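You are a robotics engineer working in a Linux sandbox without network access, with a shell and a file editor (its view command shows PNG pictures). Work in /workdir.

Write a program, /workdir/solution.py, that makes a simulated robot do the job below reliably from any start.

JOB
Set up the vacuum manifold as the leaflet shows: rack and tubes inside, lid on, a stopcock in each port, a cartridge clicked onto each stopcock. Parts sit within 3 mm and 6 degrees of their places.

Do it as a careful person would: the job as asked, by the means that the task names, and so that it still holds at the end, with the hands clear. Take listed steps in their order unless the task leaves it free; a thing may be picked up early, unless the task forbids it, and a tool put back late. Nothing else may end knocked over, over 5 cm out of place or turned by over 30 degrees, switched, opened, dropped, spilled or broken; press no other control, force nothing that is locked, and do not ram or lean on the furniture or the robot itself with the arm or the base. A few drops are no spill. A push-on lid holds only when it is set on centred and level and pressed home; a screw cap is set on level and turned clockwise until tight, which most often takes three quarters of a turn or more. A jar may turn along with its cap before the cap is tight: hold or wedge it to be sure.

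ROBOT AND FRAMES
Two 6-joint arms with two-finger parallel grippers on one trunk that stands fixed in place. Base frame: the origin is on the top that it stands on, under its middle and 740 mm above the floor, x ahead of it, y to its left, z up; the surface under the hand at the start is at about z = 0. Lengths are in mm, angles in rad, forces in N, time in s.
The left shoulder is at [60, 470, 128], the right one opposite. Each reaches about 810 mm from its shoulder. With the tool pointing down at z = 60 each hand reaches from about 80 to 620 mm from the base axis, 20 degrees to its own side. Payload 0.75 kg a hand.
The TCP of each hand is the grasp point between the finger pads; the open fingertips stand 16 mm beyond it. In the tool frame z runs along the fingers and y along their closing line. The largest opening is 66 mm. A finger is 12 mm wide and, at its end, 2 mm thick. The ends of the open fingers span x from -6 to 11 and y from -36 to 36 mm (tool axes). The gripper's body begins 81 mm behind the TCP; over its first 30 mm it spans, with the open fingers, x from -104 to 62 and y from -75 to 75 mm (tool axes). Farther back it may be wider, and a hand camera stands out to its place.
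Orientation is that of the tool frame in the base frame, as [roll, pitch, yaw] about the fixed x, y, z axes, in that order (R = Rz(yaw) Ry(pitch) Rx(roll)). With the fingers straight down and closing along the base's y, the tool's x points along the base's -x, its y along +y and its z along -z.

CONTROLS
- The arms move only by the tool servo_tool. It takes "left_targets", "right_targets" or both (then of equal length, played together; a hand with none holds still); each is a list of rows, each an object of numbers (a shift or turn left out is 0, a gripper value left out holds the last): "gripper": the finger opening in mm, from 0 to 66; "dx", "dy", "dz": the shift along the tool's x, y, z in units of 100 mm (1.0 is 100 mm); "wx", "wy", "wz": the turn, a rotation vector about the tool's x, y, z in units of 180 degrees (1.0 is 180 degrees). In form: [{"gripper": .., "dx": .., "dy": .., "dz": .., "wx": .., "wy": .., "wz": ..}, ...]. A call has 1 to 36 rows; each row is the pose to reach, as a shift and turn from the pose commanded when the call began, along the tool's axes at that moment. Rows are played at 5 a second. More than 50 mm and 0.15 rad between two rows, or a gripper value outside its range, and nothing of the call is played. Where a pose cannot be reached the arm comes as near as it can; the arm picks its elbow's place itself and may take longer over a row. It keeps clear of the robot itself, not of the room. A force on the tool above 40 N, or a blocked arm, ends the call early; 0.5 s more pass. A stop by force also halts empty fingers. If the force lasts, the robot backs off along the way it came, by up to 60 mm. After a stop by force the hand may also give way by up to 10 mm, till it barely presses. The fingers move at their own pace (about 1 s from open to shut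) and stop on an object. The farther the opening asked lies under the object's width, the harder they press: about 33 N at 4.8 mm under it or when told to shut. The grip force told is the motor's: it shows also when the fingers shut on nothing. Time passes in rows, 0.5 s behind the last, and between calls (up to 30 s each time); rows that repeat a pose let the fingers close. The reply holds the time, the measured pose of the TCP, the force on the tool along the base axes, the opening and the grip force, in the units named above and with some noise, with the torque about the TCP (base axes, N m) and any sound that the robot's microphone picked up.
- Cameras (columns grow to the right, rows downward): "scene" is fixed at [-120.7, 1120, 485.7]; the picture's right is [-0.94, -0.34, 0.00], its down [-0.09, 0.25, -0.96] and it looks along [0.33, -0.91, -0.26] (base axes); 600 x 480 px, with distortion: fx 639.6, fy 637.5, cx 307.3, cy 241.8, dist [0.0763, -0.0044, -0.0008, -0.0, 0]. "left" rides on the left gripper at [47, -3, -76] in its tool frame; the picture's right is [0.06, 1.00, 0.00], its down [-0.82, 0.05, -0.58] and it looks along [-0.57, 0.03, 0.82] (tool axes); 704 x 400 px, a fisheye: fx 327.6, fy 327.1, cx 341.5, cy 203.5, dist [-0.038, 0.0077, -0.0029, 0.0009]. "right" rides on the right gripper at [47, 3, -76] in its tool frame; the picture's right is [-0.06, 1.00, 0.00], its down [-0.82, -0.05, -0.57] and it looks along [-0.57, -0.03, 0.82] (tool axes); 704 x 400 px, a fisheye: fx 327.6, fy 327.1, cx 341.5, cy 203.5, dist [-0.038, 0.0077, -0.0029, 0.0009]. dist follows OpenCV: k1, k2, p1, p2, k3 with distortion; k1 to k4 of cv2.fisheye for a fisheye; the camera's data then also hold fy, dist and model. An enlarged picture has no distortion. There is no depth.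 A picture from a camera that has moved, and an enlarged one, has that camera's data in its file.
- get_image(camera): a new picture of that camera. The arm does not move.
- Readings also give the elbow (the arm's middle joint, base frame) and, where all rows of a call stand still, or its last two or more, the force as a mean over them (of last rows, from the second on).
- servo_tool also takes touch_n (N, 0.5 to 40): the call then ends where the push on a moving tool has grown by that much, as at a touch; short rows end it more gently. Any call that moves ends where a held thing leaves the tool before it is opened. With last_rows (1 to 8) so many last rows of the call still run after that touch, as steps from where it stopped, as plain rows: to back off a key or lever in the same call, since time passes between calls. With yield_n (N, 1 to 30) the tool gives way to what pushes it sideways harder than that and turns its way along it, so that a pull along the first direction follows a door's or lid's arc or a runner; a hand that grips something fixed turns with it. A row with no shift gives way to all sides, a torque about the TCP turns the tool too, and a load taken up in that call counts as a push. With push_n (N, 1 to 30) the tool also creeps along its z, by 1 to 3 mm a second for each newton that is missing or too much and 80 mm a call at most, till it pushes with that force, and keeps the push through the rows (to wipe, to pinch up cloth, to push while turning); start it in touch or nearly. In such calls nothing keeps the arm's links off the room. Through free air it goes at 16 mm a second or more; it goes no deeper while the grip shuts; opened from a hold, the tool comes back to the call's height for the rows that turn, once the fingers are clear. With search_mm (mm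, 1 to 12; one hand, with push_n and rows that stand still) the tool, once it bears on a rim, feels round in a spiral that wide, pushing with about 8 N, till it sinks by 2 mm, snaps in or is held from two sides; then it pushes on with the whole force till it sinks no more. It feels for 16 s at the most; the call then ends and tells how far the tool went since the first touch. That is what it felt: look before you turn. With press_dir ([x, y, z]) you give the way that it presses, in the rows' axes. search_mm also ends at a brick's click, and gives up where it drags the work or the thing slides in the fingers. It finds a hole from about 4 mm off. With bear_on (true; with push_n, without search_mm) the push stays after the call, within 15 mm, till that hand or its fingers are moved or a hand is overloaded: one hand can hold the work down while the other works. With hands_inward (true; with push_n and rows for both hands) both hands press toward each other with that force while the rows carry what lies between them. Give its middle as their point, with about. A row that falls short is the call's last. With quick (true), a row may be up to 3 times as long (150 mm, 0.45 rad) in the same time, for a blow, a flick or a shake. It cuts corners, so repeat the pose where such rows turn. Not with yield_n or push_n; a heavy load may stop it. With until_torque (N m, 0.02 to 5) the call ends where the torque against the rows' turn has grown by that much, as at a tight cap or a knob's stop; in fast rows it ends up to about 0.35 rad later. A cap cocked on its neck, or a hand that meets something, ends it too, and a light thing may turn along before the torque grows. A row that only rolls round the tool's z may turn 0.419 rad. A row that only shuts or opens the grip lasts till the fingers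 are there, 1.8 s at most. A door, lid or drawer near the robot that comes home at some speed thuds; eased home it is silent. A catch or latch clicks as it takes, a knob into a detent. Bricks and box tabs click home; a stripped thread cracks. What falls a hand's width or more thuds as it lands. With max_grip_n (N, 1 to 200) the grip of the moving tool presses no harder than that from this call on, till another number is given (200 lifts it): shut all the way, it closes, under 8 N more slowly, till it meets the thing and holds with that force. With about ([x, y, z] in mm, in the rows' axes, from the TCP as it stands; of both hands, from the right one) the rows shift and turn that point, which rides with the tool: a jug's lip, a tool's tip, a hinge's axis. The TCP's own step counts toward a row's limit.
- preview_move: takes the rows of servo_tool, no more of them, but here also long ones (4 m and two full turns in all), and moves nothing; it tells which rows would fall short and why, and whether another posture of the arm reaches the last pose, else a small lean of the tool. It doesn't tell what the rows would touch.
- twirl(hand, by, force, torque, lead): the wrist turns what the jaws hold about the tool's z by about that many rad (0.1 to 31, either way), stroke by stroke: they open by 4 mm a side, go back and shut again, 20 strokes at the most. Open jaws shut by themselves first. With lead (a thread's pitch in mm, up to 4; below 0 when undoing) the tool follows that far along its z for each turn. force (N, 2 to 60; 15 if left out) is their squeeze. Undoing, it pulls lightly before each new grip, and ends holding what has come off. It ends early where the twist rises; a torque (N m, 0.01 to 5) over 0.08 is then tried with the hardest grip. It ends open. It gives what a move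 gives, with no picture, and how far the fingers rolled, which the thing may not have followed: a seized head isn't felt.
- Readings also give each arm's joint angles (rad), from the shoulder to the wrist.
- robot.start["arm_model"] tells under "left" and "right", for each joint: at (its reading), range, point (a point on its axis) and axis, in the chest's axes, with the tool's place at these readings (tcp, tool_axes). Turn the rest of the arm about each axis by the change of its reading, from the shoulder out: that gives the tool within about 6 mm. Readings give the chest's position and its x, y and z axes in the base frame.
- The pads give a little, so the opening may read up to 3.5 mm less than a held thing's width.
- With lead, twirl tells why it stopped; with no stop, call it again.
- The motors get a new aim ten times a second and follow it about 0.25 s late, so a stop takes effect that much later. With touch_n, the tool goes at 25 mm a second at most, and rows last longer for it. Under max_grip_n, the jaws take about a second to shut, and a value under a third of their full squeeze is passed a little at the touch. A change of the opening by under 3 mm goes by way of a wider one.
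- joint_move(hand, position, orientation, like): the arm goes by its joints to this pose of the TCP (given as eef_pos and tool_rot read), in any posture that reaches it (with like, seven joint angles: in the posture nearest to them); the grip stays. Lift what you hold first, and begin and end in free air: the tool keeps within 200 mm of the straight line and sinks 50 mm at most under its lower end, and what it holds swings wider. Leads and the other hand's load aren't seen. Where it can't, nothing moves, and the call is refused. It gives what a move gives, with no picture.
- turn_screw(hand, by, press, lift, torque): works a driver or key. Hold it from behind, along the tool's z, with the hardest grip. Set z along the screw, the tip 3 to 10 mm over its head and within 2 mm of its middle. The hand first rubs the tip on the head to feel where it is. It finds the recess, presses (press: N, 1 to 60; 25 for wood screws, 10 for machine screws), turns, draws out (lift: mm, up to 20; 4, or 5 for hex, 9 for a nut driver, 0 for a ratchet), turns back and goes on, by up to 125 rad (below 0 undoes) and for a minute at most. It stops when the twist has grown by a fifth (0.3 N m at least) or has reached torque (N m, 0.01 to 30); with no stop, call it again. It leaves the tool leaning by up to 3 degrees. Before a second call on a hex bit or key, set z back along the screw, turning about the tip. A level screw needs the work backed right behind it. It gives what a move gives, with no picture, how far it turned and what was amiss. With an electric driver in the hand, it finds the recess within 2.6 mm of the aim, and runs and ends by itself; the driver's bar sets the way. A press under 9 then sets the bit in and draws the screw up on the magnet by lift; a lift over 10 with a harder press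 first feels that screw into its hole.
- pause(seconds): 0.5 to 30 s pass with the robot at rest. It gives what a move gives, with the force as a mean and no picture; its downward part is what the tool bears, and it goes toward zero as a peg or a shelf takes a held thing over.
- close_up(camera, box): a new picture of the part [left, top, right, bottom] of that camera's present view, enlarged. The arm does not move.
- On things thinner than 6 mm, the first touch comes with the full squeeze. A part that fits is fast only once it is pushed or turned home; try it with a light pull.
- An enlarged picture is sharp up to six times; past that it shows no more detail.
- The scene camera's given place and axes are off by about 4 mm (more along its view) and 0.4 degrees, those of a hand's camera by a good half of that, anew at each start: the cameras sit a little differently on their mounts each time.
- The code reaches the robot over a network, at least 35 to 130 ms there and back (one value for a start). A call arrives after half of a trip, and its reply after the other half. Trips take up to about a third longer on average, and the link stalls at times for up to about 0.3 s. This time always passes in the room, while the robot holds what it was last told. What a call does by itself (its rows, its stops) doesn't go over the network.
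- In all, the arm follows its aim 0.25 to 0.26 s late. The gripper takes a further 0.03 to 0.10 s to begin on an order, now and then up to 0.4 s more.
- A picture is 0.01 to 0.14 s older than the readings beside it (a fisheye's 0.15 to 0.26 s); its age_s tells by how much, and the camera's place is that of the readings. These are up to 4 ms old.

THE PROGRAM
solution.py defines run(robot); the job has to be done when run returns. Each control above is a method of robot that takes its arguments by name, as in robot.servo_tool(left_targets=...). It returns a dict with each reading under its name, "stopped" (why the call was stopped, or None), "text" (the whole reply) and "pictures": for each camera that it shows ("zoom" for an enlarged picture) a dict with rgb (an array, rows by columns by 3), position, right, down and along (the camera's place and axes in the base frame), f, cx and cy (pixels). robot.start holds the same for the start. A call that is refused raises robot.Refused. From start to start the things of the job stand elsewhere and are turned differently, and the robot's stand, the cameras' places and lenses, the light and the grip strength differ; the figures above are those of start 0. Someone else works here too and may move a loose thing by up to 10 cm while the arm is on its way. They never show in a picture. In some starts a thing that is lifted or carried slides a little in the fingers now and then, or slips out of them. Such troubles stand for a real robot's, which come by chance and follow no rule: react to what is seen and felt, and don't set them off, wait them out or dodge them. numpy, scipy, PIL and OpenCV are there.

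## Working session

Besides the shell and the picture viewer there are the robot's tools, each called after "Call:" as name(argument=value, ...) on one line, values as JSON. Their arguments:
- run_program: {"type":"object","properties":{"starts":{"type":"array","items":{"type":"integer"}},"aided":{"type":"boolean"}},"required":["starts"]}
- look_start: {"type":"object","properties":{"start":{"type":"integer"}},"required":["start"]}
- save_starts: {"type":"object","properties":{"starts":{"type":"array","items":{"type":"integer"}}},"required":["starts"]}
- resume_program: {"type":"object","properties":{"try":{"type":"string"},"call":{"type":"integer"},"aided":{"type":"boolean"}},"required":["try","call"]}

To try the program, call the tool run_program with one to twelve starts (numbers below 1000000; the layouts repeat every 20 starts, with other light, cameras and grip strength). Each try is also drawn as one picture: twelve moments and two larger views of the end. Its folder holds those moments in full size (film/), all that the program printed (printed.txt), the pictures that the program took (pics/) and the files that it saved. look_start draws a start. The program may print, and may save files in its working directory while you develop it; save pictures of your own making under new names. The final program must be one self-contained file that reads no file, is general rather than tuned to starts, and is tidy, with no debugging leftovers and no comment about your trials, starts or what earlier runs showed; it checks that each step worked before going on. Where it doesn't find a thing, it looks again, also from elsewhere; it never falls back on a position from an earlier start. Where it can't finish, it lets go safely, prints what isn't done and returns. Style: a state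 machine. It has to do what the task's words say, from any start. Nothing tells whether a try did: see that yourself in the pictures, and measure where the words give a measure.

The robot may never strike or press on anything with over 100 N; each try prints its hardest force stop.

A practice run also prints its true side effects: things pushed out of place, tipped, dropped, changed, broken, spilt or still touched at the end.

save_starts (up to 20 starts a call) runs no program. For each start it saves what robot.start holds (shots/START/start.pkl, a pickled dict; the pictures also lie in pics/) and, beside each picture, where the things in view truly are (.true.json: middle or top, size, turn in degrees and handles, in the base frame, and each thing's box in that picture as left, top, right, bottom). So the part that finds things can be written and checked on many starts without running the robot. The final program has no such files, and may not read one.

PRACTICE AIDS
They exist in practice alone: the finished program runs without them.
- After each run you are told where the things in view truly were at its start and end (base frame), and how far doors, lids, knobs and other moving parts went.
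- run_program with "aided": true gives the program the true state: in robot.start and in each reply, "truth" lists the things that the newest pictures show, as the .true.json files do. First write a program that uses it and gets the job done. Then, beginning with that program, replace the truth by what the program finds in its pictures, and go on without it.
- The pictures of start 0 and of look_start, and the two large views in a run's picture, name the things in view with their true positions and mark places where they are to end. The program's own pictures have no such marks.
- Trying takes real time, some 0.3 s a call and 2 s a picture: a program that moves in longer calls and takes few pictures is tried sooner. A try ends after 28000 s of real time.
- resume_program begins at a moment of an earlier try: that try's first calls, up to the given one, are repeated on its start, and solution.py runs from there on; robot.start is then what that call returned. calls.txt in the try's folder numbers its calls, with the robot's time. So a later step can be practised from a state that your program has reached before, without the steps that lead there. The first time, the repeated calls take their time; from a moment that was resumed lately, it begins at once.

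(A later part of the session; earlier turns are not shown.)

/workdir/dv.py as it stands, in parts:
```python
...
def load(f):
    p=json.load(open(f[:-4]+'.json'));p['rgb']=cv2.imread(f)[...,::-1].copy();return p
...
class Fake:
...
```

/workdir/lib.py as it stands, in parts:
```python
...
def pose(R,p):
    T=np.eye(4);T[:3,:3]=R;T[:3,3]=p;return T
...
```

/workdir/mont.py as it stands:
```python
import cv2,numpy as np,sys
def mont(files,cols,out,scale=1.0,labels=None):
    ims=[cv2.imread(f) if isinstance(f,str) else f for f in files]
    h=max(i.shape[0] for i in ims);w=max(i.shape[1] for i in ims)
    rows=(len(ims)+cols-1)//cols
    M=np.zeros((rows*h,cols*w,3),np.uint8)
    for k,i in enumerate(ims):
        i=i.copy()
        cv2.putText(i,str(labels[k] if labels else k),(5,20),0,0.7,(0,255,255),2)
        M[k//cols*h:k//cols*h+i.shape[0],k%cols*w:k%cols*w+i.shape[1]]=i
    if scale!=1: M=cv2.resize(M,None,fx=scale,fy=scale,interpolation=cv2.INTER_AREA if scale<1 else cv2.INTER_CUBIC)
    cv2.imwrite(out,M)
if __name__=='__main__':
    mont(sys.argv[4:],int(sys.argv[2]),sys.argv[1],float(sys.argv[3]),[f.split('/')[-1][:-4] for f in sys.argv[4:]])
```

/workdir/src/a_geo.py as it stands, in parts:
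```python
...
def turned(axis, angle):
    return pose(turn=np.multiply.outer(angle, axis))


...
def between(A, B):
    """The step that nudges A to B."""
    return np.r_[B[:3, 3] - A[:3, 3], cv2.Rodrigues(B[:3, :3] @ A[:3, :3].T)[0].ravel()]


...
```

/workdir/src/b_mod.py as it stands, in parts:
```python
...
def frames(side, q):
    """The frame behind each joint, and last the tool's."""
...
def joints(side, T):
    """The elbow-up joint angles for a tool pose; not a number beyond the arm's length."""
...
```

```bash
cd /workdir; cat src/h_eye.py src/i_grasp.py src/j_job.py
```

```text
# ---------------------------------------------------------------- going about and looking

class Hands:
    """Both arms, of which one works at a time."""

    def __init__(self, robot):
        self.world = World()
        self.arms = [Arm(self.world, robot, side) for side in SHOULDERS]
        self.examined = []
        self.cells = grid(np.arange(0, 730, 35), np.arange(-570, 500, 35), [15])
        self.unseen = np.exp(-((self.cells[:, 0] - 330) / 500) ** 2 - ((self.cells[:, 1] + 50) / 600) ** 2)

    def park(self, arm):
        q = joints(arm.side, pose((300, SHOULDERS[arm.side][1], 330)) @ pointing(0, 0))
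        if norm(arm.q - q) > .1:
            self.go(arm, q, False)

    def go(self, arm, q, alone=True):
        if alone:
            self.park(next(other for other in self.arms if other is not arm))
        path = route(arm, q, arm.gap)
        if path is None:
            raise Trouble(f'no clear way for the {arm.side} arm')
        arm.follow(path)

    def sight(self, arm, q, points, near=560):
        """How well each point would show from these joint angles, from 0 to 1; it should be that near."""
        T = frames(arm.side, q)[6]
        C = T @ arm.lens.local
        seen = carry(inverse(C), points)
        shows = (np.abs(arm.fisheye(seen) - arm.extent / 2).max(1) < arm.extent[1] / 2 - 15) & (seen[:, 2] > 60)
        shows &= first_hit(jaws(arm.gap), arm.lens.local[:3, 3], carry(inverse(T), points), -4) > 1
        shows[shows] = ~self.world.hidden(C[:3, 3], points[shows])
        return shows * np.clip(1.3 * unit(C[:3, 3] - points)[:, 2], 0, 1) * np.minimum(near / norm(seen), 1) ** 2

    def visit(self, targets, distance, worth, tilts=(-55, 35)):
        """Goes to the view of one of the targets that is worth most for the way to it."""
        options = []
        for arm in self.arms:
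            q = viewpoints(arm, targets[RANDOM.integers(len(targets), size=500)], distance,
                           RANDOM.uniform(-np.pi, np.pi, 500), RANDOM.uniform(*tilts, 500) * DEG, 22 * DEG)
            options += [(worth(arm, q) / (8 + norm(q - arm.q)), arm, q) for q in q[:30]]
        for _, arm, q in sorted(options, key=lambda option: -option[0])[:8]:
            if route(arm, q, arm.gap) is not None:
                self.go(arm, q)
                return arm
        raise Trouble('no view can be reached')

    def survey(self):
        """Looks from high up at what has been seen least."""
        targets = self.cells[RANDOM.choice(len(self.cells), 100, p=self.unseen / self.unseen.sum())]
        arm = self.visit(targets, 520, lambda arm, q: self.unseen @ self.sight(arm, q, self.cells))
        self.unseen *= 1 - .8 * self.sight(arm, arm.q, self.cells)
        picture = arm.close_up([place(arm.lens.pose, Z)], 200)
        self.world.update(picture, BIG)
        self.world.discover(picture)

    def examine(self, hint):
        """Goes near a hint and enlarges it, and the others that show well from there."""
        world = self.world
        self.examined.append(hint.at)
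        points = np.array([hint.at] + [other.at for other in world.hints])
        arm = self.visit(points[:1], 280, lambda arm, q: (lambda s: s[0] * (3 + s.sum()))(self.sight(arm, q, points, 300)))
        for other in [hint] + world.hints:
            if any(other is left for left in world.hints) and self.sight(arm, arm.q, other.at[None], 300)[0] > .45:
                world.update(arm.close_up([other.at], 75))


# ---------------------------------------------------------------- grasps and seats

Move = namedtuple('Move', 'cost arm part grip width opening seat goal')
SEATS = {  # in the leaflet's order: the owner, the places on it, how deep the part goes in
    'rack': ('tank', [(0, 0, 14.5)], 106.5),
    'tube': ('rack', [(x, 0, 4) for x in SLOTS], 51),
    'lid': ('tank', [(0, 0, 112.5)], 8.5),
    'stopcock': ('lid', [(x, 0, 21.6) for x in SLOTS], 8),
    'cartridge': ('stopcock', [(0, 0, 30.9)], 6)}
STATIONS = {  # where a part can stand to be gripped anew
    'tube': ('tube tray', [(x, y, 4) for x in BARS for y in (-62, 0, 62)], 31),
    'stopcock': ('parts tray', [(BARS[0], y, 7) for y in range(-95, 96, 38)], 11),
    'cartridge': ('parts tray', [(BARS[1], y, 4) for y in range(-95, 96, 38)], 28)}
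ALL_ROUND = range(0, 360, 10)
GRIPS = {  # width, headings, cost; the gripped point's height and how far the fingertips reach past it; tilts
    'rack': [(13.6, (0, 180), 0, [(84, 9)], (0, 15, 28, 40)), (15.6, (90, 270), 1, [(84, 9)], (0, 15, 28, 40))],
    'lid': [(30, (0, 180), 0, [(30, 9), (32, 6)], (0, 15, 28, 40)), (16, (90, 270), 2, [(37, 4)], (0, 15))],
    'tube': [(16, ALL_ROUND, 0, [(80, 9), (80, 3)], (0, 15, 30, 45, 60))],
    'stopcock': [(12.4, ALL_ROUND, 0, [(29, 11), (32, 5.5), (31, 3), (31, 1.5)], (0, 15, 30, 45, 60, 75))],
    'cartridge': [(15.6, ALL_ROUND, 0, [(48, 9), (48, 5.5), (48, 3), (36, 9)], (35, 45, 55, 65, 78))]}
BACK, HOVER = 70, 25  # how far from the grasp, and how far over the seat's mouth, the hand first looks


class Seat:
    """A place for a part on its owner; a final one is where the leaflet shows it."""

    def __init__(self, owner, local, depth, final):
        self.owner, self.local, self.depth, self.final = owner, local, depth, final

    @property
    def pose(self):
        return self.owner.pose @ self.local


def grips(kind, W, width, headings, spots, tilts):
    """Tool poses in the part's frame, by sort and heading, with their costs; W is the part's pose."""
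    sorts = np.array([(height, reach, tilt * DEG) for height, reach in spots for tilt in np.union1d(tilts, np.negative(tilts))])
    height, reach, tilt = sorts.T[..., None]
    level = heading(W[2]) if W[2, 2] < .9 else 0  # on a lying part the fingers close level
    G = (pose(height[..., None] * Z) @ pointing(level + np.array(headings) * DEG, tilt)
         @ pose((reach[..., None] - 16) * Z - 3 * X))
    corners = carry(inverse(G), np.concatenate([solid.corners for solid in SHAPES[kind]])).reshape(-1, 3)
    swept = fingers(width + .6, 64, (-27, 0, 23, 36), (-3, 0, 10, 12))
    touch = np.min([finger.distance(corners - 1.5 * Z) for finger in swept], 0).reshape(*G.shape[:2], -1).min(2) < 0
    return G, np.where(touch, np.inf, 8 / (reach + 1) + tilt ** 2)


def strain(arm, T, rise, gap, part, cost):
    """Adds to the cost how awkward each tool pose is; the arm has to reach it, above it and behind it."""
    q = joints(arm.side, T)
    ok = np.isfinite(cost) & within(q) & within(joints(arm.side, pose(rise * Z) @ T)) & within(joints(arm.side, T @ pose(-45 * Z)))
    out = np.full(cost.shape, np.inf)
    if ok.any():
        room = clearance(arm, q[ok], gap, (part,))[:, 0]
        margin = np.minimum(q[ok] - LOWEST, HIGHEST - q[ok])
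        out[ok] = (cost[ok] + np.where(room > .6, 6 / np.clip(room, .6, 8), np.inf)
                   + 4 * np.maximum(.35 - margin, 0).sum(1))
    return out


def passable(arm, T, shift, gap, part):
    """Whether the tool can go straight from T by that shift."""
    q = joints(arm.side, pose(np.linspace(0, shift, 9)) @ T)
    return within(q).all() and np.abs(np.diff(q, axis=0)).max() < .4 and clearance(arm, q, gap, (part,))[:, 0].min() > .3


def placings(arm, part, G, width, seat, cost):
    """The tool poses at the seat for these grips, with their costs; a view from above aligns best."""
    T = seat.pose @ G
    sight = unit(place(T, 16 * Z) - place(T, arm.mount[:3, 3]))
    return T, strain(arm, T, seat.depth + HOVER, width + 6, part, cost + 2 * norm(sight[..., :2]) ** 2)


def insertable(arm, T, width, part, seat):
    return passable(arm, T, (seat.depth + HOVER) * Z, width, part) and passable(arm, T, -45 * T[:3, 2], width + 6, part)


def spins(part, seat):
    """Whether the part may sit there at any heading that its grips allow."""
    return not (seat.final and part.kind == 'stopcock')


def lift_of(part):
    return max(part.seat.depth + 12 if part.seat else 0, 45)


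def plan(arm, part, W, seats, spare):
    """The best move of the part from pose W to the first of these seats that this arm can take it to.

    The fingers open spare mm wider than the part.
    """
    options = []
    for width, headings, extra, spots, tilts in GRIPS[part.kind]:
        G, cost = grips(part.kind, W, width, headings, spots, tilts)
        slant = np.abs((W @ G)[..., 2, 1]) * (W[2, 2] < .9)
        pick = strain(arm, W @ G, lift_of(part), width + spare, part, np.where(slant < .4, cost + extra + 8 * slant, np.inf))
        options.append((width, G, pick))
    for seat in seats:
        moves = []
        for width, G, pick in options:
            free, usable = spins(part, seat), np.isfinite(pick)
            T, put = placings(arm, part, G, width, seat, np.where(usable | (free & usable.any(1)[:, None]), 0, np.inf))
            for _ in range(25):
                total = pick + (put.min(1, keepdims=True) if free else put)
                i, j = np.unravel_index(total.argmin(), total.shape)
                k, start = put[i].argmin() if free else j, W @ G[i, j]
                if not np.isfinite(total[i, j]):
                    break
                if not (passable(arm, start, -BACK * start[:3, 2], width + spare, part)
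                        and passable(arm, start, lift_of(part) * Z, width, part)):
                    pick[i, j] = np.inf
                elif not insertable(arm, T[i, k], width, part, seat):
                    put[i, k] = np.inf
                else:
                    goal = seat.local @ G[i, k] @ inverse(G[i, j])
                    moves.append(Move(total[i, j], arm, part, G[i, j], width, width + spare, seat, goal))
                    break
        if moves:
            return min(moves, key=lambda move: move.cost)
    return None


def replan(move, seats):
    """The move as it can be finished with the part as it now sits in the fingers, or None."""
    arm, part = move.arm, move.part
    for seat in seats:
        turns = [0] if not spins(part, seat) else (0, 180) if part.kind in BIG else ALL_ROUND
        G = turned(Z, np.array(turns) * DEG) @ inverse(part.local)
        T, cost = placings(arm, part, G, move.width, seat, .3 * norm(joints(arm.side, seat.pose @ G) - arm.q))
        for k in np.argsort(cost)[:12]:
            if np.isfinite(cost[k]) and insertable(arm, T[k], move.width, part, seat):
                return move._replace(seat=seat, goal=seat.local @ G[k] @ part.local)
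    return None


# ---------------------------------------------------------------- the job

WEIGHTS = {'rack': 1.2, 'lid': 2.}
PRESSES = {'rack': 2, 'tube': 2, 'lid': 10, 'stopcock': 12, 'cartridge': 15}


class Job:
    """The state machine: each state is a method that returns the next one."""

    def __init__(self, robot):
        self.hands = Hands(robot)
        self.world, self.arms = self.hands.world, self.hands.arms
        self.move, self.places, self.count = None, {}, Counter()

    def seats(self, kind, table=SEATS):
        """The free seats for that kind, or its free stations."""
        owner_kind, spots, depth = table.get(kind, (None, (), 0))
        free = []
        for owner in self.world.all(owner_kind):
            if owner_kind not in SEATS or (owner.seat and owner.seat.final):
                seats = self.places.setdefault((owner, kind), [Seat(owner, pose(at), depth, table is SEATS) for at in spots])
                free += [seat for seat in seats if all(part.seat is not seat for part in self.world.things)]
        return free

    def tries(self, what, most):
        """Counts a try, and tells whether it is still allowed."""
        self.count[what] += 1
        return self.count[what] <= most

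    def aim(self, height, aside=0):
        """The tool's pose that holds the part that high over its seat."""
        return self.move.seat.owner.pose @ pose((0, aside, height)) @ self.move.goal @ inverse(self.move.part.local)

    def astray(self):
        """The step from the part's goal to where it is, in the axes of the seat's owner."""
        return between(self.move.goal, self.move.part.seen_from(self.move.seat.owner)[0])

    def look(self, *points, margin=15):
        return self.world.update(self.move.arm.close_up(np.concatenate(points), margin))

    def round_part(self):
        return carry(self.move.part.pose, self.move.part.box.corners)

    def round_seat(self):
        seat, part = self.move.seat, self.move.part
        if part.kind in BIG:
            return carry(seat.pose @ pose(seat.depth * Z), part.box.corners * (1.1, 1.2, 0))
        return carry(seat.pose @ pose(seat.depth * Z), grid((-26, 26), (-16, 16), (-12, 0)))

    # ------------------------------------------------------------ finding the things

    def begin(self):
        for arm in self.arms:
            arm.wake()
            self.hands.park(arm)
        return self.survey

    def survey(self):
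        missing = [kind for kind in BIG if not self.world.the(kind)]
        if not missing and self.hands.unseen.sum() < 55:
            self.world.clutter = 110
            return self.search
        if not self.tries('survey', 40):
            raise Trouble(f'not found: {missing}')
        self.hands.survey()
        return self.survey

    def search(self):
        def visits(hint):
            return sum(norm(hint.at - at) < 40 for at in self.hands.examined)

        hints = [hint for hint in self.world.hints if visits(hint) < 3]
        if not hints:
            return self.choose
        self.hands.examine(min(hints, key=lambda hint: 1000 * visits(hint) + norm(hint.at - self.arms[1].pose[:3, 3])))
        return self.search

    # ------------------------------------------------------------ one part

    def choose(self):
        kind = next((kind for kind in SEATS if self.seats(kind)), None)
        if kind is None:
            return self.finish
        loose = [part for part in self.world.all(kind) if not (part.seat and part.seat.final)]
        for spare in (10, 5):
            for part in loose:
                moves = [plan(arm, part, part.pose, sorted(self.seats(kind), key=lambda seat: -norm(seat.pose[:3, 3] - SHOULDERS[arm.side])), spare)
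                         for arm in self.arms]
                self.move = min(filter(None, moves), key=lambda move: move.cost, default=None)
                if self.move:
                    return self.approach
        raise Trouble(f'no way to move a {kind}')

    def approach(self):
        arm, part = self.move.arm, self.move.part
        before = part.pose
        self.hands.go(arm, joints(arm.side, before @ self.move.grip @ pose(-BACK * Z)))
        if clearance(arm, arm.q[None], OPEN)[0, 0] > 5:
            arm.grip(OPEN)
        if part not in self.look(self.round_part(), margin=40):
            raise Trouble(f'the {part.kind} is not where it was')
        arm.grip(self.move.opening)
        return self.close_in

    def close_in(self):
        arm, part = self.move.arm, self.move.part
        arm.glide(part.pose @ self.move.grip @ pose(-25 * Z), 6)
        self.look(self.round_part(), margin=30)
        return self.grasp

    def grasp(self):
        arm, part = self.move.arm, self.move.part
        arm.glide(part.pose @ self.move.grip, 2.5)
        arm.grip(0)
        if not -4.5 < arm.gap - self.move.width < 2:
            raise Trouble(f'the fingers missed the {part.kind}')
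        arm.held = part
        part.attach(arm, loosely(part.kind, inverse(self.move.grip), 1, 100 / part.box.size))
        return self.lift

    def lift(self):
        arm, part = self.move.arm, self.move.part
        arm.push = WEIGHTS.get(part.kind, 0) * Z
        arm.glide(pose(lift_of(part) * Z) @ arm.pose, 3)
        part.seat = None
        if part not in self.look(self.round_part()):
            raise Trouble(f'the {part.kind} does not show in the fingers')
        return self.carry

    def carry(self):
        arm, part = self.move.arm, self.move.part
        self.move = replan(self.move, [self.move.seat] + self.seats(part.kind)) or self.move
        height = self.move.seat.depth + HOVER
        for aside in (100, -100) if part.kind == 'lid' else ():
            q = joints(arm.side, self.aim(height + 15, aside))
            if within(q) and route(arm, q, arm.gap):
                self.hands.go(arm, q)
                self.look(self.round_seat())
        self.hands.go(arm, joints(arm.side, self.aim(height)))
        self.look(self.round_part(), self.round_seat())
        return self.align

    def align(self):
        arm, seat = self.move.arm, self.move.seat
        arm.glide(self.aim(seat.depth + 9), 2.5)
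        self.look(self.round_part(), self.round_seat(), margin=5)
        arm.glide(self.aim(seat.depth + 2), 1.5)
        return self.insert

    def insert(self):
        arm, seat = self.move.arm, self.move.seat
        arm.glide(self.aim(seat.depth - 4), 1.2, free=False)
        if self.astray()[2] > seat.depth - 1.8:
            raise Trouble('it bears on the rim')
        return self.sink

    def sink(self):
        self.move.arm.glide(self.aim(0), 3, free=False)
        return self.press

    def press(self):
        arm, part = self.move.arm, self.move.part
        arm.push = 0 * Z
        arm.press(-PRESSES[part.kind] * Z)
        return self.release

    def release(self):
        arm, part, seat = self.move.arm, self.move.part, self.move.seat
        arm.grip(self.move.width + 6)
        arm.held = None
        part.attach(seat.owner, loosely(part.kind, self.move.goal, 1, 60 / part.box.size))
        arm.glide(arm.pose @ pose(-45 * Z), 4)
        return self.check

    def check(self):
        part, seat = self.move.part, self.move.seat
        self.look(self.round_part(), self.round_seat())
        part.seat = seat
        if part.kind in BIG and part.local[0, 0] < 0:
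            part.local = part.local @ turned(Z, np.pi)
        return self.choose

    def finish(self):
        for arm in self.arms:
            self.hands.park(arm)
```

```bash
cd /workdir; cat dv.py harness.py see.py sub.py solution.py; cat t8.py; cat t7.py
```

```text
import json,pickle,glob,sys,time
for _f in sorted(glob.glob('/workdir/src/[a-y]_*.py')): exec(compile(open(_f).read(),_f,'exec'))
from mont import mont
import lib
np.set_printoptions(precision=2,suppress=True,linewidth=200)
def load(f):
    p=json.load(open(f[:-4]+'.json'));p['rgb']=cv2.imread(f)[...,::-1].copy();return p
def edger(solids,pic,px=5):
    return lambda M: outline(solids,inverse(M)[:3,3],max(px*norm(M[:3,3])/pic.f,.3))
def overlay(rgb,pic,items,k=1.,crop=False,gamma=1):
    img=(255*(rgb[...,::-1]/255.)**gamma).astype(np.uint8);img=cv2.resize(img,None,fx=k,fy=k,interpolation=cv2.INTER_CUBIC if k>1 else cv2.INTER_AREA);al=[]
    for it in items:
        solids,M=it[:2];col=it[2] if len(it)>2 else (0,255,0)
        P=outline(solids,inverse(M)[:3,3],max(5*norm(M[:3,3])/pic.f/k,.2))[0];u=pic.pixels(carry(M,P));u=(u[pic.shows(u)]+.5)*k-.5;al.append(u)
        for p in u: cv2.circle(img,(int(p[0]*16),int(p[1]*16)),10,col,-1,cv2.LINE_AA,4)
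    if crop and len(np.concatenate(al)):
        u=np.concatenate(al);a=np.maximum(u.min(0)-25,0).astype(int);b=(u.max(0)+25).astype(int);img=img[a[1]:b[1],a[0]:b[0]]
    return img
def shape(make,p0,views,iters=4,prior=.05,verbose=False):
    "views: dicts pic,M,S,(M0),(args); joint refinement of shape parameters"
    from scipy.spatial import cKDTree
    p=np.array(p0,float)
    for it in range(iters):
        A=np.eye(len(p))*prior;b=prior*(np.array(p0)-p)
        for v in views:
            pic=v['pic'];mk=lambda p:make(*p,**v.get('args',{}));sol=mk(p);M0=v.get('M0',v['M'])
            F=Fit(pic,edger(sol,pic),v['M'],M0,v['S'],(6,3,2))
            if not F.count: continue
            M=v['M']=F.M;v['fit']=F;eye=inverse(M)[:3,3]
            P,T,S,C=edger(sol,pic)(M);Q=carry(M,P);at=pic.pixels(Q);k=pic.shows(at);P,T,S,C,Q,at=P[k],T[k],S[k],C[k],Q[k],at[k]
            al=unit(pic.pixels(carry(M,P+.1*T))-at);n=al[:,::-1]*[-1,1];n*=np.sign(((pic.pixels(carry(M,P+.1*S))-at)*n).sum(1))[:,None]
            off,st=Fit.peaks(pic,at,al,n,C,8);sg=3 if it<iters-2 else 1.5;w=st/(1+(off/sg)**2)**2;j=w.argmax(1);r=np.arange(len(P));w=w[r,j];e=off[r,j]
            sl=np.c_[n,-(n*Q[:,:2]).sum(1)/Q[:,2]]*pic.f/Q[:,2:];J=np.c_[sl,np.cross(Q-M[:3,3],sl)];Js=[]
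            def cloud(sol):
                E=[x for s in sol for x in s.edges(eye,.25)];return np.concatenate([x[0] for x in E]),np.concatenate([x[1] for x in E])
            for i in range(len(p)):
                pp=p.copy();pp[i]+=.1;Pc,Tc=cloud(mk(pp));jj=cKDTree(Pc).query(P)[1];d=Pc[jj]-P;d-=(d*Tc[jj]).sum(1)[:,None]*Tc[jj];d[norm(d)>.4]=0;d[norm(d)<.006]=0
                Js.append(((d@M[:3,:3].T)*sl).sum(1)/.1)
            Js=np.array(Js).T;W=w*.15;Si=np.linalg.inv(v['S']);Hi=np.linalg.inv((J.T*W)@J+Si);B=(Js.T*W)@J
            A+=(Js.T*W)@Js-B@Hi@B.T;b+=(Js.T*W)@e-B@Hi@((J.T*W)@e-Si@between(M0,M))
        p+=np.linalg.solve(A,b)
        if verbose: print(p)
    return p,np.sqrt(np.diag(np.linalg.inv(A)))
class Fake:
    def __init__(s,st): s.start=pickle.load(open(f'/workdir/shots/{st%20}/start.pkl','rb'))
COL={'tank':(0,255,0),'rack':(0,255,255),'lid':(0,0,255),'tube tray':(255,0,255),'parts tray':(255,255,0),'tube':(0,128,255),'stopcock':(255,0,0),'cartridge':(0,0,255),'leaflet':(0,200,0),'fingertips':(0,255,0)}
def draw(rgb,pic,w,k=1.,gamma=.8,only=None):
    img=(255*(rgb[...,::-1]/255.)**gamma).astype(np.uint8);img=cv2.resize(img,None,fx=k,fy=k,interpolation=cv2.INTER_CUBIC if k>1 else cv2.INTER_AREA)
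    for t in w.things:
        M=t.seen_from(pic.arm.lens)[0]
        if M[2,3]<20 or (only and t.kind not in only) or w.share(pic,t.kind,M,t)==0: continue
        P=w.edges(pic,t.kind,t)(M)[0];u=pic.pixels(carry(M,P));u=(u[pic.shows(u)]+.5)*k-.5
        for p in u[::1 if k>.8 else 2]: cv2.circle(img,(int(p[0]*16),int(p[1]*16)),10,COL[t.kind],-1,cv2.LINE_AA,4)
    return img
import copyreg,os
class Recorder:
    "dev only: saves the world before each picture is used, so that the vision can be replayed offline"
    def __init__(s,h,root=None):
        s.n=0;os.makedirs('st',exist_ok=True);s.root=root or h
        Recorder.me=s
    def save(s,name,obj):
        class P(pickle.Pickler):
            def persistent_id(self,o): return 'robot' if hasattr(o,'servo_tool') else None
        with open(f'st/{name}.pkl','wb') as f: P(f).dump(obj)
def restore(f,robot=None):
    class U(pickle.Unpickler):
        def persistent_load(self,i): return robot
    return U(open(f,'rb')).load()
_develop=Arm.develop
def _dev(self,data):
    r=getattr(Recorder,'me',None)
    if r: r.save(f'p{r.n:03d}',(r.root,self));r.n+=1
    return _develop(self,data)
Arm.develop=_dev
def shot(run,i):
    "the state just before picture i, and that picture"
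    root,a=restore(f'/workdir/runs/{run}/st/p{i:03d}.pkl');p=load(sorted(glob.glob(f'/workdir/runs/{run}/pics/*zoom.png'))[i])
    return root,a,p,a.develop(p)
from dv import *
import dv,traceback
class Spy:
    def __init__(s,robot,log,n=0): s.r=robot;s.start=robot.start;s.n=n;s.log=log;s.t=0;s.last=None
    def __getattr__(s,k):
        f=getattr(s.r,k)
        if not callable(f) or k=='Refused': return f
        def call(**kw):
            r=f(**kw);s.n+=1;s.t=r.get('time_s',s.t);s.last=r
            if r.get('stopped'): s.log('    STOP '+str(r['stopped'])[:150])
            for key in r:
                if 'sound' in key and r[key]: s.log(f'    SOUND {r[key]}')
            if k=='close_up' and 'truth' in r: pickle.dump(r['truth'],open(f'st/t{Recorder.me.n:03d}.pkl','wb'))
            return r
        return call
_track=World.track
def track(self,pic,th,*a,**k):
    self.lastfit=None;r=_track(self,pic,th,*a,**k);f=self.lastfit;self.lastfit=None
    if r is not None and hasattr(Recorder,'me'): Recorder.me.notes.append(f"{th.kind[:5] if ' ' not in th.kind else th.kind[0]+'T'}{'*'*isinstance(th.parent,Arm)}{'+' if r else '-'}{f.matched*10:.0f}"+('' if r else f'(c{f.colour:.1f}l{f.least:.1f}s{f.surprise:.0f})'))
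    return r
_locate=World.locate
def locate(self,*a,**k): self.lastfit=_locate(self,*a,**k);return self.lastfit
World.track=track;World.locate=locate
def r1(v): return '('+' '.join(f'{x:.1f}' for x in v)+')'
def drive(robot,resume=None,stop=lambda job,name:False,hook=None):
    out=open('log.txt','w',buffering=1);log=lambda s:print(s,file=out);spy=Spy(robot,log)
    if resume: job,name,spy.n=restore(resume,spy);state=getattr(job,name)
    else: job=Job(spy);state=job.begin
    rec=Recorder(job);rec.notes=[];job.log=None
    if hook: state=hook(job,spy,log) or state
    while state:
        name=state.__name__;rec.save(f'c{spy.n:04d}',(job,name,spy.n));n0,p0=spy.n,rec.n;rec.notes.clear()
        if stop(job,name): break
        try: state=job.step(state) if hasattr(job,'step') else state()
        except Trouble as e: log(f'TROUBLE {e}');print('TROUBLE',name,e);state=None
        except Exception: log(traceback.format_exc());print(traceback.format_exc()[-600:]);state=None
        m=job.move;o=f'c{n0} p{p0} {spy.t:.0f}s {name} '
        if m and name=='choose': o+=f'== {m.part.kind} at {r1(m.part.middle)} {m.arm.side} cost {m.cost:.1f} tilt {np.arccos(-m.grip[2,2])/DEG:.0f} seat {r1(m.seat.local[:3,3])}{"" if m.seat.final else " RELAY"} '
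        if m and name in('approach','close_in','grasp','lift'): 
            d=between(inverse(m.grip),m.part.seen_from(m.arm)[0]);o+=f'{r1(d[:3])}{r1(d[3:]/DEG)} gap {m.arm.gap:.1f} '
        if m and name in('carry','align','insert','sink','press','release','check'): d=job.astray();o+=f'{r1(d[:3])}{r1(d[3:]/DEG)} '
        log(o+' '.join(rec.notes))
    rec.save('end',job)
    print('calls',spy.n,'pics',rec.n,'cpu',round(time.process_time()),{k:sum(bool(p.seat and p.seat.final) for p in job.world.all(k)) for k in SEATS})
    return job,spy
from harness import *
def see(run,ii,cols=3,k=.85,raw=False):
    fs=[]
    for i in ii:
        job,a,p,pic=shot(run,i);w=job.world
        if not raw: w.update(pic)
        f=f'/tmp/o{len(fs):02d}.png';cv2.imwrite(f,draw(p['rgb'],pic,w,k));fs.append(f)
    mont(fs,cols,'v/a.png',1,[str(i) for i in ii])
if __name__=='__main__':
    ii=[int(x) for x in sys.argv[2].split(',')];see(sys.argv[1],ii,min(len(ii),3 if len(ii)<7 else 4),.85 if len(ii)<7 else .64,len(sys.argv)>3)
def sub(f,*pairs):
    f=f if '/' in f or f.endswith('.py') else __import__('glob').glob(f'/workdir/src/{f}_*.py')[0]
    s=open(f).read()
    for a,b in zip(pairs[::2],pairs[1::2]):
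        assert s.count(a)==1,(f,a,s.count(a))
        s=s.replace(a,b)
    open(f,'w').write(s)
import sys; sys.path.insert(0,'/workdir')
from harness import *
def run(robot):
    h=Hands(robot);D=[];rg=np.random.default_rng(int(os.getcwd().split('start')[1]))
    for a in h.arms: a.wake();h.park(a)
    a=h.arms[1];h.world.clutter=150
    _play=a.play
    def play(commands,*x,**k):
        r0=a.reading;c0=a.command;_play(commands,*x,**k);D.append(dict(r0=r0,c0=c0,C=np.array(commands),r=a.reading,force=a.force))
    a.play=play
    for _ in range(7):
        while True:
            T=pose((rg.uniform(150,400),rg.uniform(-420,-130),rg.uniform(190,240)))@pointing(rg.uniform(-3,3),rg.uniform(-50,10)*DEG);q=joints('right',T)
            if within(q) and within(q+.1) and within(q-.1) and (clearance(a,q[None],66)[0]>(29,160)).all() and route(a,q,66): break
        h.go(a,q);D[-1].update(goal=q,fast=1)
        for k in range(9):
            d=rg.normal(size=3)*(1,1,1)*rg.choice([.7,2,8]);G=pose(d)@a.pose if k%3 else pose((0,0,rg.choice([-12,12])))@T
            a.glide(G,rg.choice([1.5,3]));D[-1].update(goal=joints('right',G),fast=0)
    pickle.dump(D,open('D.pkl','wb'))
from t7 import *
def closeups(runs):
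    for run in runs:
        end=restore(f'runs/{run}/st/end.pkl');T=things(int(run.split('start')[1])%20)
        for i,f in enumerate(sorted(glob.glob(f'runs/{run}/pics/*zoom.png'))):
            p=load(f)
            if p['f']<1000: continue
            a=end.arms[restore(f'runs/{run}/st/p{i:03d}.pkl')[1].side=='right'];yield end,a,p,a.develop(p),T
def show(V,mk,p,cols=6,out='v/a.png'):
    fs=[]
    for i,v in enumerate(V):
        im=overlay(v['rgb'],v['pic'],[(mk(*p),v['M'],(255,0,0))],3,True);s=300/max(im.shape);fs.append(f'/tmp/o{i:02d}.png');cv2.imwrite(fs[-1],cv2.resize(im,None,fx=s,fy=s,interpolation=cv2.INTER_AREA))
    mont(fs,cols,out,1)
if __name__=='__main__':
    V=[]
    for h,a,p,pic,T in closeups([f'019_start{s}' for s in (61,62,75,70)]):
        w=h.world;C=a.lens.pose
        for t in T:
            if t['name']=='stopcock' and t['tilt']==0:
                th=min(w.all('stopcock'),key=lambda x:norm(x.middle-t['centre']))
                W=pose((*t['centre'][:2],t['foot_top_z'][0]),Z*t['yaw']*DEG);M=inverse(C)@W
                if M[2,3]<50 or M[2,3]>380 or norm(th.middle-t['centre'])>20 or w.share(pic,'stopcock',M,th)<.9: continue
                S=twice(C).T@spread((4,4,1.5),(.4,.4,1.5))@twice(C)
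                M1=pic.sift('stopcock',nudged(M,scatter(S,600)),S/9,(2,1.4,1,.6))[0];F=Fit(pic,edger(SHAPES['stopcock'],pic),M1,M,S,(7,4,3))
                if F.matched>.45: V.append(dict(pic=pic,M=F.M,M0=M,S=S,rgb=p['rgb']))
    print(len(V))
    def mk(sr=2.9,sz=10.5,r=6,L=35.8,hr=3.5,pz=17.4,pr=3.9,pb=7.2,pf=7.7,bx=1.4,by=13.2,b0=11.7,b1=23.2):
        return [post(sr,0,sz,'cream',(True,False)),post(r,sz,L,'cream'),disc(hr,L,'grey'),Rod((0,pb,pz),(0,-pf,pz),pr,'red'),Block((-bx,-by,b0),(bx,-pf,b1),'red',False)]
    p,sd=shape(mk,mk.__defaults__,V,7);print(dict(zip(mk.__code__.co_varnames,p.round(2).tolist())),sd,np.array([v['fit'].matched for v in V]));show(V[:24],mk,p)
from t5 import *
NMS={'vacuum tank':'tank','collection rack':'rack','manifold lid':'lid','collection tube':'tube','stopcock':'stopcock','extraction cartridge':'cartridge'}
def truth_world(s):
    h=Hands(Fake(s));w=h.world
    for t in things(s):
        k=NMS[t['name']];R=turned(Z,t['yaw']*DEG)@turned(Y,t['tilt']*DEG)
        w.add(k,None,pose(t['centre'])@R@pose(-bounds(k).corners.mean(0)*(k=='tank',k=='tank',1)),spread(1,.5))
    L=w.the('lid').pose;w.add('parts tray',None,pose((L[0,3]+105,L[1,3],0)),spread(1,1))
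    for a in h.arms: a.reading=joints(a.side,pose((300,SHOULDERS[a.side][1],330))@pointing(0,0))
    return h
def desc(m):
    if not m: return 'NONE'
    return f"{m.arm.side[0]}{m.cost:.1f}t{np.arccos(-m.grip[2,2])/DEG*np.sign(-m.grip[2,0]):.0f}"
if __name__=='__main__':
  for s in map(int,sys.argv[1:]):
    h=truth_world(s);w=h.world;t=time.time();o=f'{s}: '
    for kind,(own,ats,depth) in SEATS.items():
        seats=[Seat(x,at,depth,True) for x in w.all(own) if x.seat or own=='tank' for at in ats];o+=kind[:4]+' '
        for p in w.all(kind):
            ms=[plan(a,p,p.pose,sorted(seats,key=lambda s:-norm(place(s.owner.pose,s.at)-SHOULDERS[a.side])),10) for a in h.arms];ms=[m for m in ms if m]
            m=min(ms,key=lambda m:m.cost) if ms else None;o+=desc(m)+('L' if p.pose[2,2]<.9 else '')+' '
            seat=m.seat if m else seats[0];seats.remove(seat);p.parent,p.local,p.seat=seat.owner,pose(seat.at),seat
    print(o,round(time.time()-t,1))
```

```bash
cd /workdir; cat > m1.py <<'E'
from dv import *
for s in (82,87):
    D=pickle.load(open(f'runs/021_start{s}/D.pkl','rb'))
    for d in D[:32]:
        if 'goal' not in d: continue
        g=d['goal'];e=between(frames('right',g)[6],frames('right',d['r'])[6])
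        print(d['fast'],'mv',' '.join(f'{x:6.1f}' for x in np.clip((g-d['r0'])*1e3,-999,999)),'| err',' '.join(f'{x:5.1f}' for x in (d['r']-g)*1e3),'| lag',' '.join(f'{x:5.1f}' for x in (d['C'][-2]-d['r']-sag('right',d['r']))*1e3),'|',e[:3].round(1))
    print()
E
python m1.py
```

```text
1 mv  899.2  511.4  -71.7 -420.6 -604.9 -999.0 | err  -2.2   0.6  -6.6   3.7   8.7  -2.3 | lag   6.4   9.1  -0.9  -6.5  -9.3   0.1 | [ 0.1 -0.7  1.4]
0 mv    2.2   -4.1  -28.7    0.4   26.8  -14.0 | err  -1.5  -1.9   1.0   3.7  -3.7   1.3 | lag   6.3 -10.2  -6.9  -2.8   3.0  -2.9 | [0.1 0.2 0.3]
0 mv   -1.4   -3.5    0.5    0.5    2.2   -2.5 | err   1.8  -1.6   3.8  -0.9  -0.4   2.7 | lag  -3.3  -9.9   5.5   2.4   0.6  -4.7 | [-0.9 -0.1 -0.5]
0 mv   -2.4    0.2   -0.6    0.4   -0.6   -2.4 | err   2.9  -0.4   0.1  -2.0  -0.2   3.0 | lag  -4.8   3.3  -7.1   3.3  -1.6  -5.6 | [-0.6  0.8  0.3]
0 mv    0.5    7.2   -4.8   -1.8    2.6   -2.1 | err  -1.2  -1.1  -0.7   2.8   0.0  -3.1 | lag   3.7  11.6  -6.3  -6.5   0.4  -0.3 | [-0.  -0.1  0.5]
0 mv    0.2   -0.2   -1.3    0.1    1.4   -0.5 | err  -0.1  -0.4   0.0  -1.5  -1.4   0.1 | lag   1.7  -2.3  -6.9   0.5   1.7  -1.0 | [ 0.4 -0.   0.3]
0 mv   28.6  -39.8   58.9   -6.1   -5.8   34.7 | err  -3.4   3.7  -3.7   2.5  -0.9  -1.8 | lag   7.5 -14.1  13.2  -6.8  -0.4   5.8 | [ 1.4  0.2 -0.6]
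0 mv  -24.0   46.4   15.4   -6.5  -63.8    3.3 | err   2.5   0.3   0.7  -1.1   1.3   2.3 | lag  -4.1   9.6   9.7  -3.8  -2.5   2.1 | [-0.8  0.4 -0.3]
0 mv    1.8    2.0   -2.1   -0.2    0.9    1.6 | err  -1.9  -1.2   1.8   0.5  -2.1   1.1 | lag   6.2  11.0  -7.8  -3.5   2.7   2.7 | [ 0.4 -0.6 -0. ]
0 mv   -5.5    0.8   -6.2    1.5    2.7   -7.6 | err   2.6   0.7   3.2  -0.1   1.7   3.0 | lag  -4.4   9.4  -9.7   1.3  -0.6  -6.0 | [-1.4  0.1 -1.4]
1 mv -722.1 -408.0  336.9  444.7  158.1  999.0 | err  -1.1   1.8  -1.2   0.3   1.6  -4.6 | lag  -1.3 -10.3  10.2  -0.1  -0.7   7.4 | [ 0.2 -0.3 -0.2]
0 mv    1.1    1.8   37.8   -0.2  -41.8    3.8 | err   0.0   0.6   3.3  -2.7   0.7  -3.0 | lag   4.4   5.6   6.1   0.5  -2.7   6.9 | [-0.7 -0.7 -1.2]
0 mv   21.0   41.5  -55.2   -1.5   13.4   21.5 | err  -2.8  -1.1   0.9   0.6  -1.7  -0.9 | lag   7.3   7.6  -8.8  -4.2   2.1   5.6 | [ 0.2 -0.8  0.1]
0 mv   -4.3   -3.5    2.3    0.3    1.2   -4.4 | err   3.8  -1.6  -0.5  -0.1   2.1   1.9 | lag  -5.3  -7.6   8.8  -0.5  -1.3  -3.5 | [-0.6  1.1  0.6]
0 mv  -17.8  -36.0   49.3    3.4  -15.6  -15.1 | err   2.8   2.0  -3.4  -4.3   3.4   0.1 | lag  -5.2 -10.5  11.8   4.6  -5.6  -2.3 | [0.3 0.  0.4]
0 mv   -4.3   11.5  -17.2    0.3    5.8   -4.2 | err  -0.0   0.1  -0.2   0.0   0.2  -0.0 | lag  -3.1   6.3  -6.9   0.4  -0.7  -2.1 | [ 0. -0.  0.]
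0 mv   -2.0    0.3   -0.5    0.1    0.2   -2.0 | err   2.9   0.6  -0.8  -0.7  -5.2   2.1 | lag  -6.0   2.9  -6.3   0.6   4.0  -4.2 | [1.1 1.  0.1]
0 mv    0.6  -14.5   22.2    4.6   -4.4    4.1 | err  -0.0   1.8   1.7  -1.7  -3.8   1.8 | lag   1.7 -10.8   7.9   3.0   1.3   2.2 | [ 0.6 -0.3 -1. ]
0 mv   11.6   24.6   -9.4   -0.8  -15.4   11.5 | err  -4.8  -0.7   0.9   0.1  -0.2  -1.9 | lag   7.6   6.6  -8.2  -2.1  -1.4   5.3 | [ 0.1 -1.5 -0.1]
0 mv   -1.7   -4.8    4.8    0.1    0.1   -1.7 | err   0.8  -2.3   0.2   1.1  -1.7  -0.4 | lag  -3.4  -7.2   8.7  -0.9   1.7  -2.3 | [0.1 0.5 0.7]
1 mv  458.7  -90.1  -43.5   37.1  225.7  999.0 | err   1.5   1.1  -0.5  -1.6   0.5   0.9 | lag   2.3  -9.1  -7.0   3.3   0.1   3.1 | [ 0.   0.1 -0.2]
0 mv   -1.5   -0.1  -40.4    1.7   39.3    1.3 | err  -1.9   0.2   1.8   2.9  -1.9   3.7 | lag  -1.3   5.3  -9.2  -0.9   2.5   0.1 | [ 0.   0.1 -0.6]
0 mv    3.2   -4.7    5.7    0.1   -1.2    3.1 | err  -1.7  -0.2  -0.7   0.3  -0.0  -1.7 | lag   5.7  -8.2   9.1  -0.7  -0.6   4.6 | [ 0.4 -0.3  0.2]
0 mv   -4.3    4.8   -2.4   -0.1   -2.2   -4.4 | err   5.2   1.8  -1.9  -0.8   2.9   5.2 | lag  -7.5   3.8  -5.8  -0.2  -3.5  -8.5 | [-0.8  1.   0.1]
0 mv   -0.5   -1.9   -2.6   -2.3    2.5   -5.9 | err   0.2   0.0  -2.6  -2.5   3.4   1.7 | lag  -3.7  -8.8  -4.6  -0.2  -3.0  -6.2 | [ 0.1 -0.5  0.7]
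0 mv   37.7  -27.8   -4.8    0.8   30.6   39.5 | err  -3.3  -4.2   2.2   1.3  -3.0  -1.0 | lag   6.2  -4.4  -8.7   0.1   2.5   2.6 | [ 0.1 -0.6  0.4]
0 mv    4.7   -4.0   -2.4    0.1    6.2    5.1 | err  -1.6  -3.3   0.7  -0.7  -2.7  -0.5 | lag   5.4  -4.2  -7.7   0.8   3.0   2.3 | [ 0.4 -0.4  0.6]
0 mv  -37.8   39.3    7.0    1.0  -34.4  -44.7 | err   1.4   1.9  -1.2  -1.3   2.8  -2.2 | lag  -3.8   5.1  10.2   2.1  -3.6  -2.4 | [-0.2  0.  -0.2]
0 mv    9.9   -1.8   -4.4    0.2    5.6   10.3 | err  -4.0  -2.2   2.7  -0.1  -0.2  -4.1 | lag   7.9  -5.2  -9.6   0.5   0.4   6.6 | [ 0.1 -1.3 -0.2]
0 mv    4.8    3.3   -0.6    0.1   -2.9    4.6 | err   1.9   0.7  -2.0   0.1   1.1   3.0 | lag   3.0   6.4  -5.7   0.2  -2.6   0.6 | [-0.2  0.5  0.4]
1 mv   76.8  213.9  -23.7 -290.7  144.7 -999.0 | err   2.0  -0.7  -1.4   1.3  -1.2   2.0 | lag   2.4   9.1  -5.5  -3.9   1.7  -5.8 | [-0.1  0.9  0.4]
0 mv   -2.0    7.0   34.7    0.5  -37.5    7.4 | err  -1.1   1.8  -0.2   3.3  -1.1  -0.6 | lag  -1.6   6.8   9.4  -2.9  -0.9   2.9 | [ 0.   0.4 -0.6]

1 mv  707.3  529.7  -92.1  310.9 -147.9  833.5 | err   0.9   3.4  -2.5  -0.8   2.3  -5.4 | lag   2.9   8.3  -6.9   3.3  -3.1   8.7 | [ 0.1  0.3 -0.5]
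0 mv   -0.9   -6.8  -32.9    3.3   34.6   17.6 | err   0.7   1.6  -3.9  -2.3  -3.3  -2.2 | lag  -3.8 -12.0  -4.9   5.0   4.4   6.8 | [1.2 0.9 0.1]
0 mv    1.0   -1.4    3.1    0.1   -1.9    0.4 | err  -1.4  -1.5   0.6   0.4   0.5  -1.0 | lag   4.8  -9.4   7.5   0.7  -1.1   4.3 | [ 0.1 -0.5  0.4]
0 mv   -1.6   -1.7    1.0   -0.4    1.2   -1.3 | err   2.0   0.3   0.6  -1.5   0.8   1.3 | lag  -4.9 -10.8   7.4   0.2   1.0  -2.6 | [-0.6  0.1 -0.3]
0 mv   -0.7    2.8   -1.4    3.7    2.7    2.8 | err   0.2  -2.5  -0.5  -1.3   0.9   0.5 | lag  -3.0  13.1  -7.6   4.9   0.8   4.5 | [-0.1 -0.3  1. ]
0 mv    4.3  -40.2   84.1   -1.6  -43.1   -9.6 | err  -2.2  -1.4   1.2   1.2  -1.0  -2.7 | lag   5.4  -8.2   6.7  -2.6  -0.1   0.9 | [ 0.3 -0.4  0.2]
0 mv   -2.6   -0.0    1.8   -0.8   -0.8   -3.0 | err   0.1  -0.4   0.0   0.2   3.1   0.3 | lag  -3.0   1.0   7.6  -1.7  -3.9  -1.4 | [-0.5 -0.4  0.3]
0 mv    0.2   44.5  -86.5    2.3   41.0   14.5 | err  -0.6   1.2  -1.2   0.0   2.3   1.9 | lag   1.5  10.4  -7.1   3.5  -1.4   3.6 | [ 0.1 -0.2 -0. ]
0 mv    3.5    3.0    6.4    0.3  -10.0    0.4 | err  -1.3   2.2  -2.6  -0.1   0.5  -0.2 | lag   5.0   9.2  10.5   2.7  -2.6   4.4 | [ 0.8  0.1 -0.1]
0 mv   -5.7    1.8   -7.2   -1.2    6.8   -3.9 | err   4.1  -0.4  -0.4  -0.3  -1.8   3.9 | lag  -6.7  11.3  -6.9  -1.4   2.1  -5.5 | [-0.8  1.2  0.1]
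1 mv -302.5 -596.0  490.7 -345.9 -171.9 -999.0 | err  -1.7  -1.7   0.9   3.7  -1.1  -1.3 | lag  -1.9  -4.1   7.9  -4.9  -0.3  -1.3 | [-0.3  0.3  0.1]
0 mv    1.7    1.0   39.7   -3.6  -38.7    2.6 | err   2.0   0.1   1.5   0.6  -0.2   0.4 | lag   1.4   6.6   7.1  -2.7  -0.9   4.0 | [-0.5  0.5 -0.5]
0 mv   13.5   66.7  -46.8    0.2  -19.5   14.2 | err  -0.3   1.9  -1.1  -0.9   2.6  -0.3 | lag   3.2   5.3  -6.9   1.0  -3.7   4.5 | [-0.  -0.3 -0.2]
0 mv  -13.2  -35.6    9.9   -0.2   25.3  -14.1 | err   1.4  -0.1   1.8   0.0  -1.7   1.5 | lag  -5.1  -6.1   6.7  -0.7   1.6  -3.8 | [-0.2  0.3 -0.5]
0 mv   -3.5  -30.2  -47.8    0.2   72.9   -4.4 | err  -4.4   2.6  -4.8   1.4  -0.1  -2.1 | lag   0.5  -8.4  -3.4  -1.4   0.5  -0.6 | [ 1.3 -0.2  0.8]
0 mv   -0.3   -1.1    2.0   -0.0   -0.9   -0.3 | err   1.3  -1.7   3.3  -1.6   0.0   1.2 | lag  -1.9  -4.8   5.9   1.5  -1.4  -1.0 | [-0.7 -0.3 -0.6]
0 mv   -1.5    0.6   -1.7   -0.0    1.1   -1.5 | err  -0.0   0.7  -2.3   1.6   0.1   0.0 | lag  -2.9   3.4  -5.5  -1.7   0.3  -2.3 | [0.3 0.5 0.5]
0 mv    4.9   -3.9   85.9   -1.3  -79.7    5.2 | err  -1.0  -2.3   2.4   1.5  -2.3  -0.7 | lag   4.6  -3.9   6.6  -3.7   1.0   5.1 | [-0.3 -0.  -0.2]
0 mv   -4.3    3.9   -7.9   -0.0    3.9   -4.4 | err   3.2   1.6  -0.4   0.0  -1.1   3.3 | lag  -5.9   4.9  -7.4  -0.7   2.1  -5.3 | [ 0.1  0.9 -0.3]
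0 mv    5.6  -14.3    3.7    0.0   10.7    5.3 | err  -3.6  -0.2   1.7  -0.9   2.1  -1.5 | lag   6.7  -5.7   6.8   0.6  -0.9   5.3 | [-0.3 -1.2 -0.5]
1 mv  588.9  791.4 -833.2 -168.5  229.0  438.2 | err  -0.4  -1.8   2.0   4.0  -3.1  -2.6 | lag   4.3  14.0 -10.0  -6.7   4.0   6.7 | [-0.4  0.4  0. ]
0 mv    0.4    5.4  -47.6   -6.3   44.3   -6.2 | err  -0.2   0.3  -0.9  -1.4   1.0   2.7 | lag   2.3  12.3  -7.6  -2.2   0.7  -4.6 | [ 0.3 -0.2  0.2]
0 mv   -0.8   -1.1    4.2    0.0   -3.1   -0.1 | err   0.6  -0.9  -1.7  -2.1  -2.3  -0.5 | lag  -2.7 -10.7   9.4   1.2   1.7   0.8 | [0.5 0.5 0.8]
0 mv    1.6   50.3  -81.1   -1.7   30.4   -5.0 | err  -1.2   0.8  -3.0  -1.8   0.4  -2.1 | lag   5.1  12.3  -4.9  -1.5   1.6  -0.4 | [ 0.9 -0.1  0.5]
0 mv   -0.1  -49.5   82.6    7.0  -26.4    5.1 | err  -0.0  -3.8   7.4   1.3  -3.6  -2.2 | lag   0.7  -7.9   1.5   0.3   3.4   6.8 | [-0.6 -0.6 -0.5]
0 mv  -15.2   47.4  -72.9   -4.6   22.0  -20.9 | err   1.5   1.3  -1.9   0.8  -3.0  -0.4 | lag  -3.8  12.6  -7.1  -3.9   5.8  -1.0 | [-0.   1.3 -0.2]
0 mv  -12.8   58.0 -141.5   -8.8   79.1  -31.6 | err   0.0   3.0  -6.4   2.2  -0.2   0.2 | lag  -2.7  10.8  -2.0  -5.5   3.7  -1.5 | [0.4 1.2 0.2]
0 mv   26.4 -110.9  303.3   13.5 -175.4   72.1 | err  -1.1  -1.3   1.4  -0.1   0.1  -1.4 | lag   4.9 -10.4   7.7   0.7   1.4   6.6 | [ 0.2 -0.6  0.2]
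0 mv    0.7   -2.3    4.8    0.2   -2.2    1.2 | err  -0.4   1.6  -0.4  -1.5  -2.8  -0.5 | lag   4.6 -13.0   9.1   0.9   4.2   6.1 | [ 0.8  0.3 -0.7]
0 mv    1.2   -1.1    1.1    0.2    0.2    1.2 | err  -0.5  -0.6   0.9  -0.1  -0.4  -0.5 | lag   4.8 -11.2   8.0  -0.8   3.9   6.2 | [ 0.1 -0.3  0. ]
1 mv  285.1 -322.1  583.0 -679.8 -330.0 -550.3 | err  -0.2   0.0   2.9  -1.3   4.4   4.3 | lag   4.6  -9.1   5.6  -4.5  -2.3  -5.0 | [-0.1 -1.5 -0.5]
0 mv    0.2   10.6   25.2   -2.8  -29.0   25.9 | err  -0.7   1.5  -4.2   1.9   1.9  -6.6 | lag   2.6   8.5  12.0  -7.4  -0.9  11.4 | [0.2 0.4 0.4]
```

```bash
cd /workdir; cat > m2.py <<'E'
from dv import *
E=[];F=[];G=[]
for s in range(20):
    st=Fake(s).start
    for side in ('left','right'):
        q=np.array(st[side+'_joint angles'])[[0,1,3,4,5,6]];r,p,y=st[side+'_tool_rot'];T=pose(st[side+'_eef_pos'],y*Z)@turned(Y,p)@turned(X,r)
        E.append(joints(side,T)-q);F.append(between(frames(side,q)[6],T))
print(st.keys());print(st['right_joint angles'],st['right_eef_pos'],st['right_tool_rot'],st['pictures']['right']['position'],st['pictures']['right']['right'])
E=np.array(E)*1e3;F=np.array(F)*[1,1,1,1e3,1e3,1e3];print(E.mean(0),E.std(0));print(F.mean(0),F.std(0))
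E
python m2.py; grep -n "calls.txt" -r lib.py | head -2; sed -n 1,12p runs/021_start82/calls.txt | cut -c1-300
```

```text
dict_keys(['stopped', 'text', 'time_s', 'left_eef_pos', 'left_tool_rot', 'left_contact_force', 'left_ft_torque', 'left_finger_gap', 'left_grip_force', 'left_joint angles', 'left_elbow', 'right_eef_pos', 'right_tool_rot', 'right_contact_force', 'right_ft_torque', 'right_finger_gap', 'right_grip_force', 'right_joint angles', 'right_elbow', 'chest position', 'chest axes', 'pictures', 'arm_model'])
[0.853, -0.059, 0.0, 1.283, 0.002, 1.936, 0.85] [270.5, -228.5, 333.3] [-3.129, -0.012, -3.138] [ 224.4 -224.1  409.1] [ 0.06  1.   -0.01]
[-486.29   -2.27    3.07    0.03   -1.67 -482.17] [903.33   2.07   3.83   2.17   2.23 898.07]
[  -0.19 -197.12    0.02    9.54   -1.1    -4.19] [  0.31 365.94   0.33  16.41   1.24   6.66]
1 0.8 s joint_move
2 1.7 s joint_move
3 3.7 s servo_tool
4 9.6 s servo_tool
5 11.9 s servo_tool
6 14.1 s servo_tool
7 16.4 s servo_tool
8 19.5 s servo_tool
9 22.6 s servo_tool
10 25.0 s servo_tool
11 28.3 s servo_tool
12 30.6 s servo_tool
```

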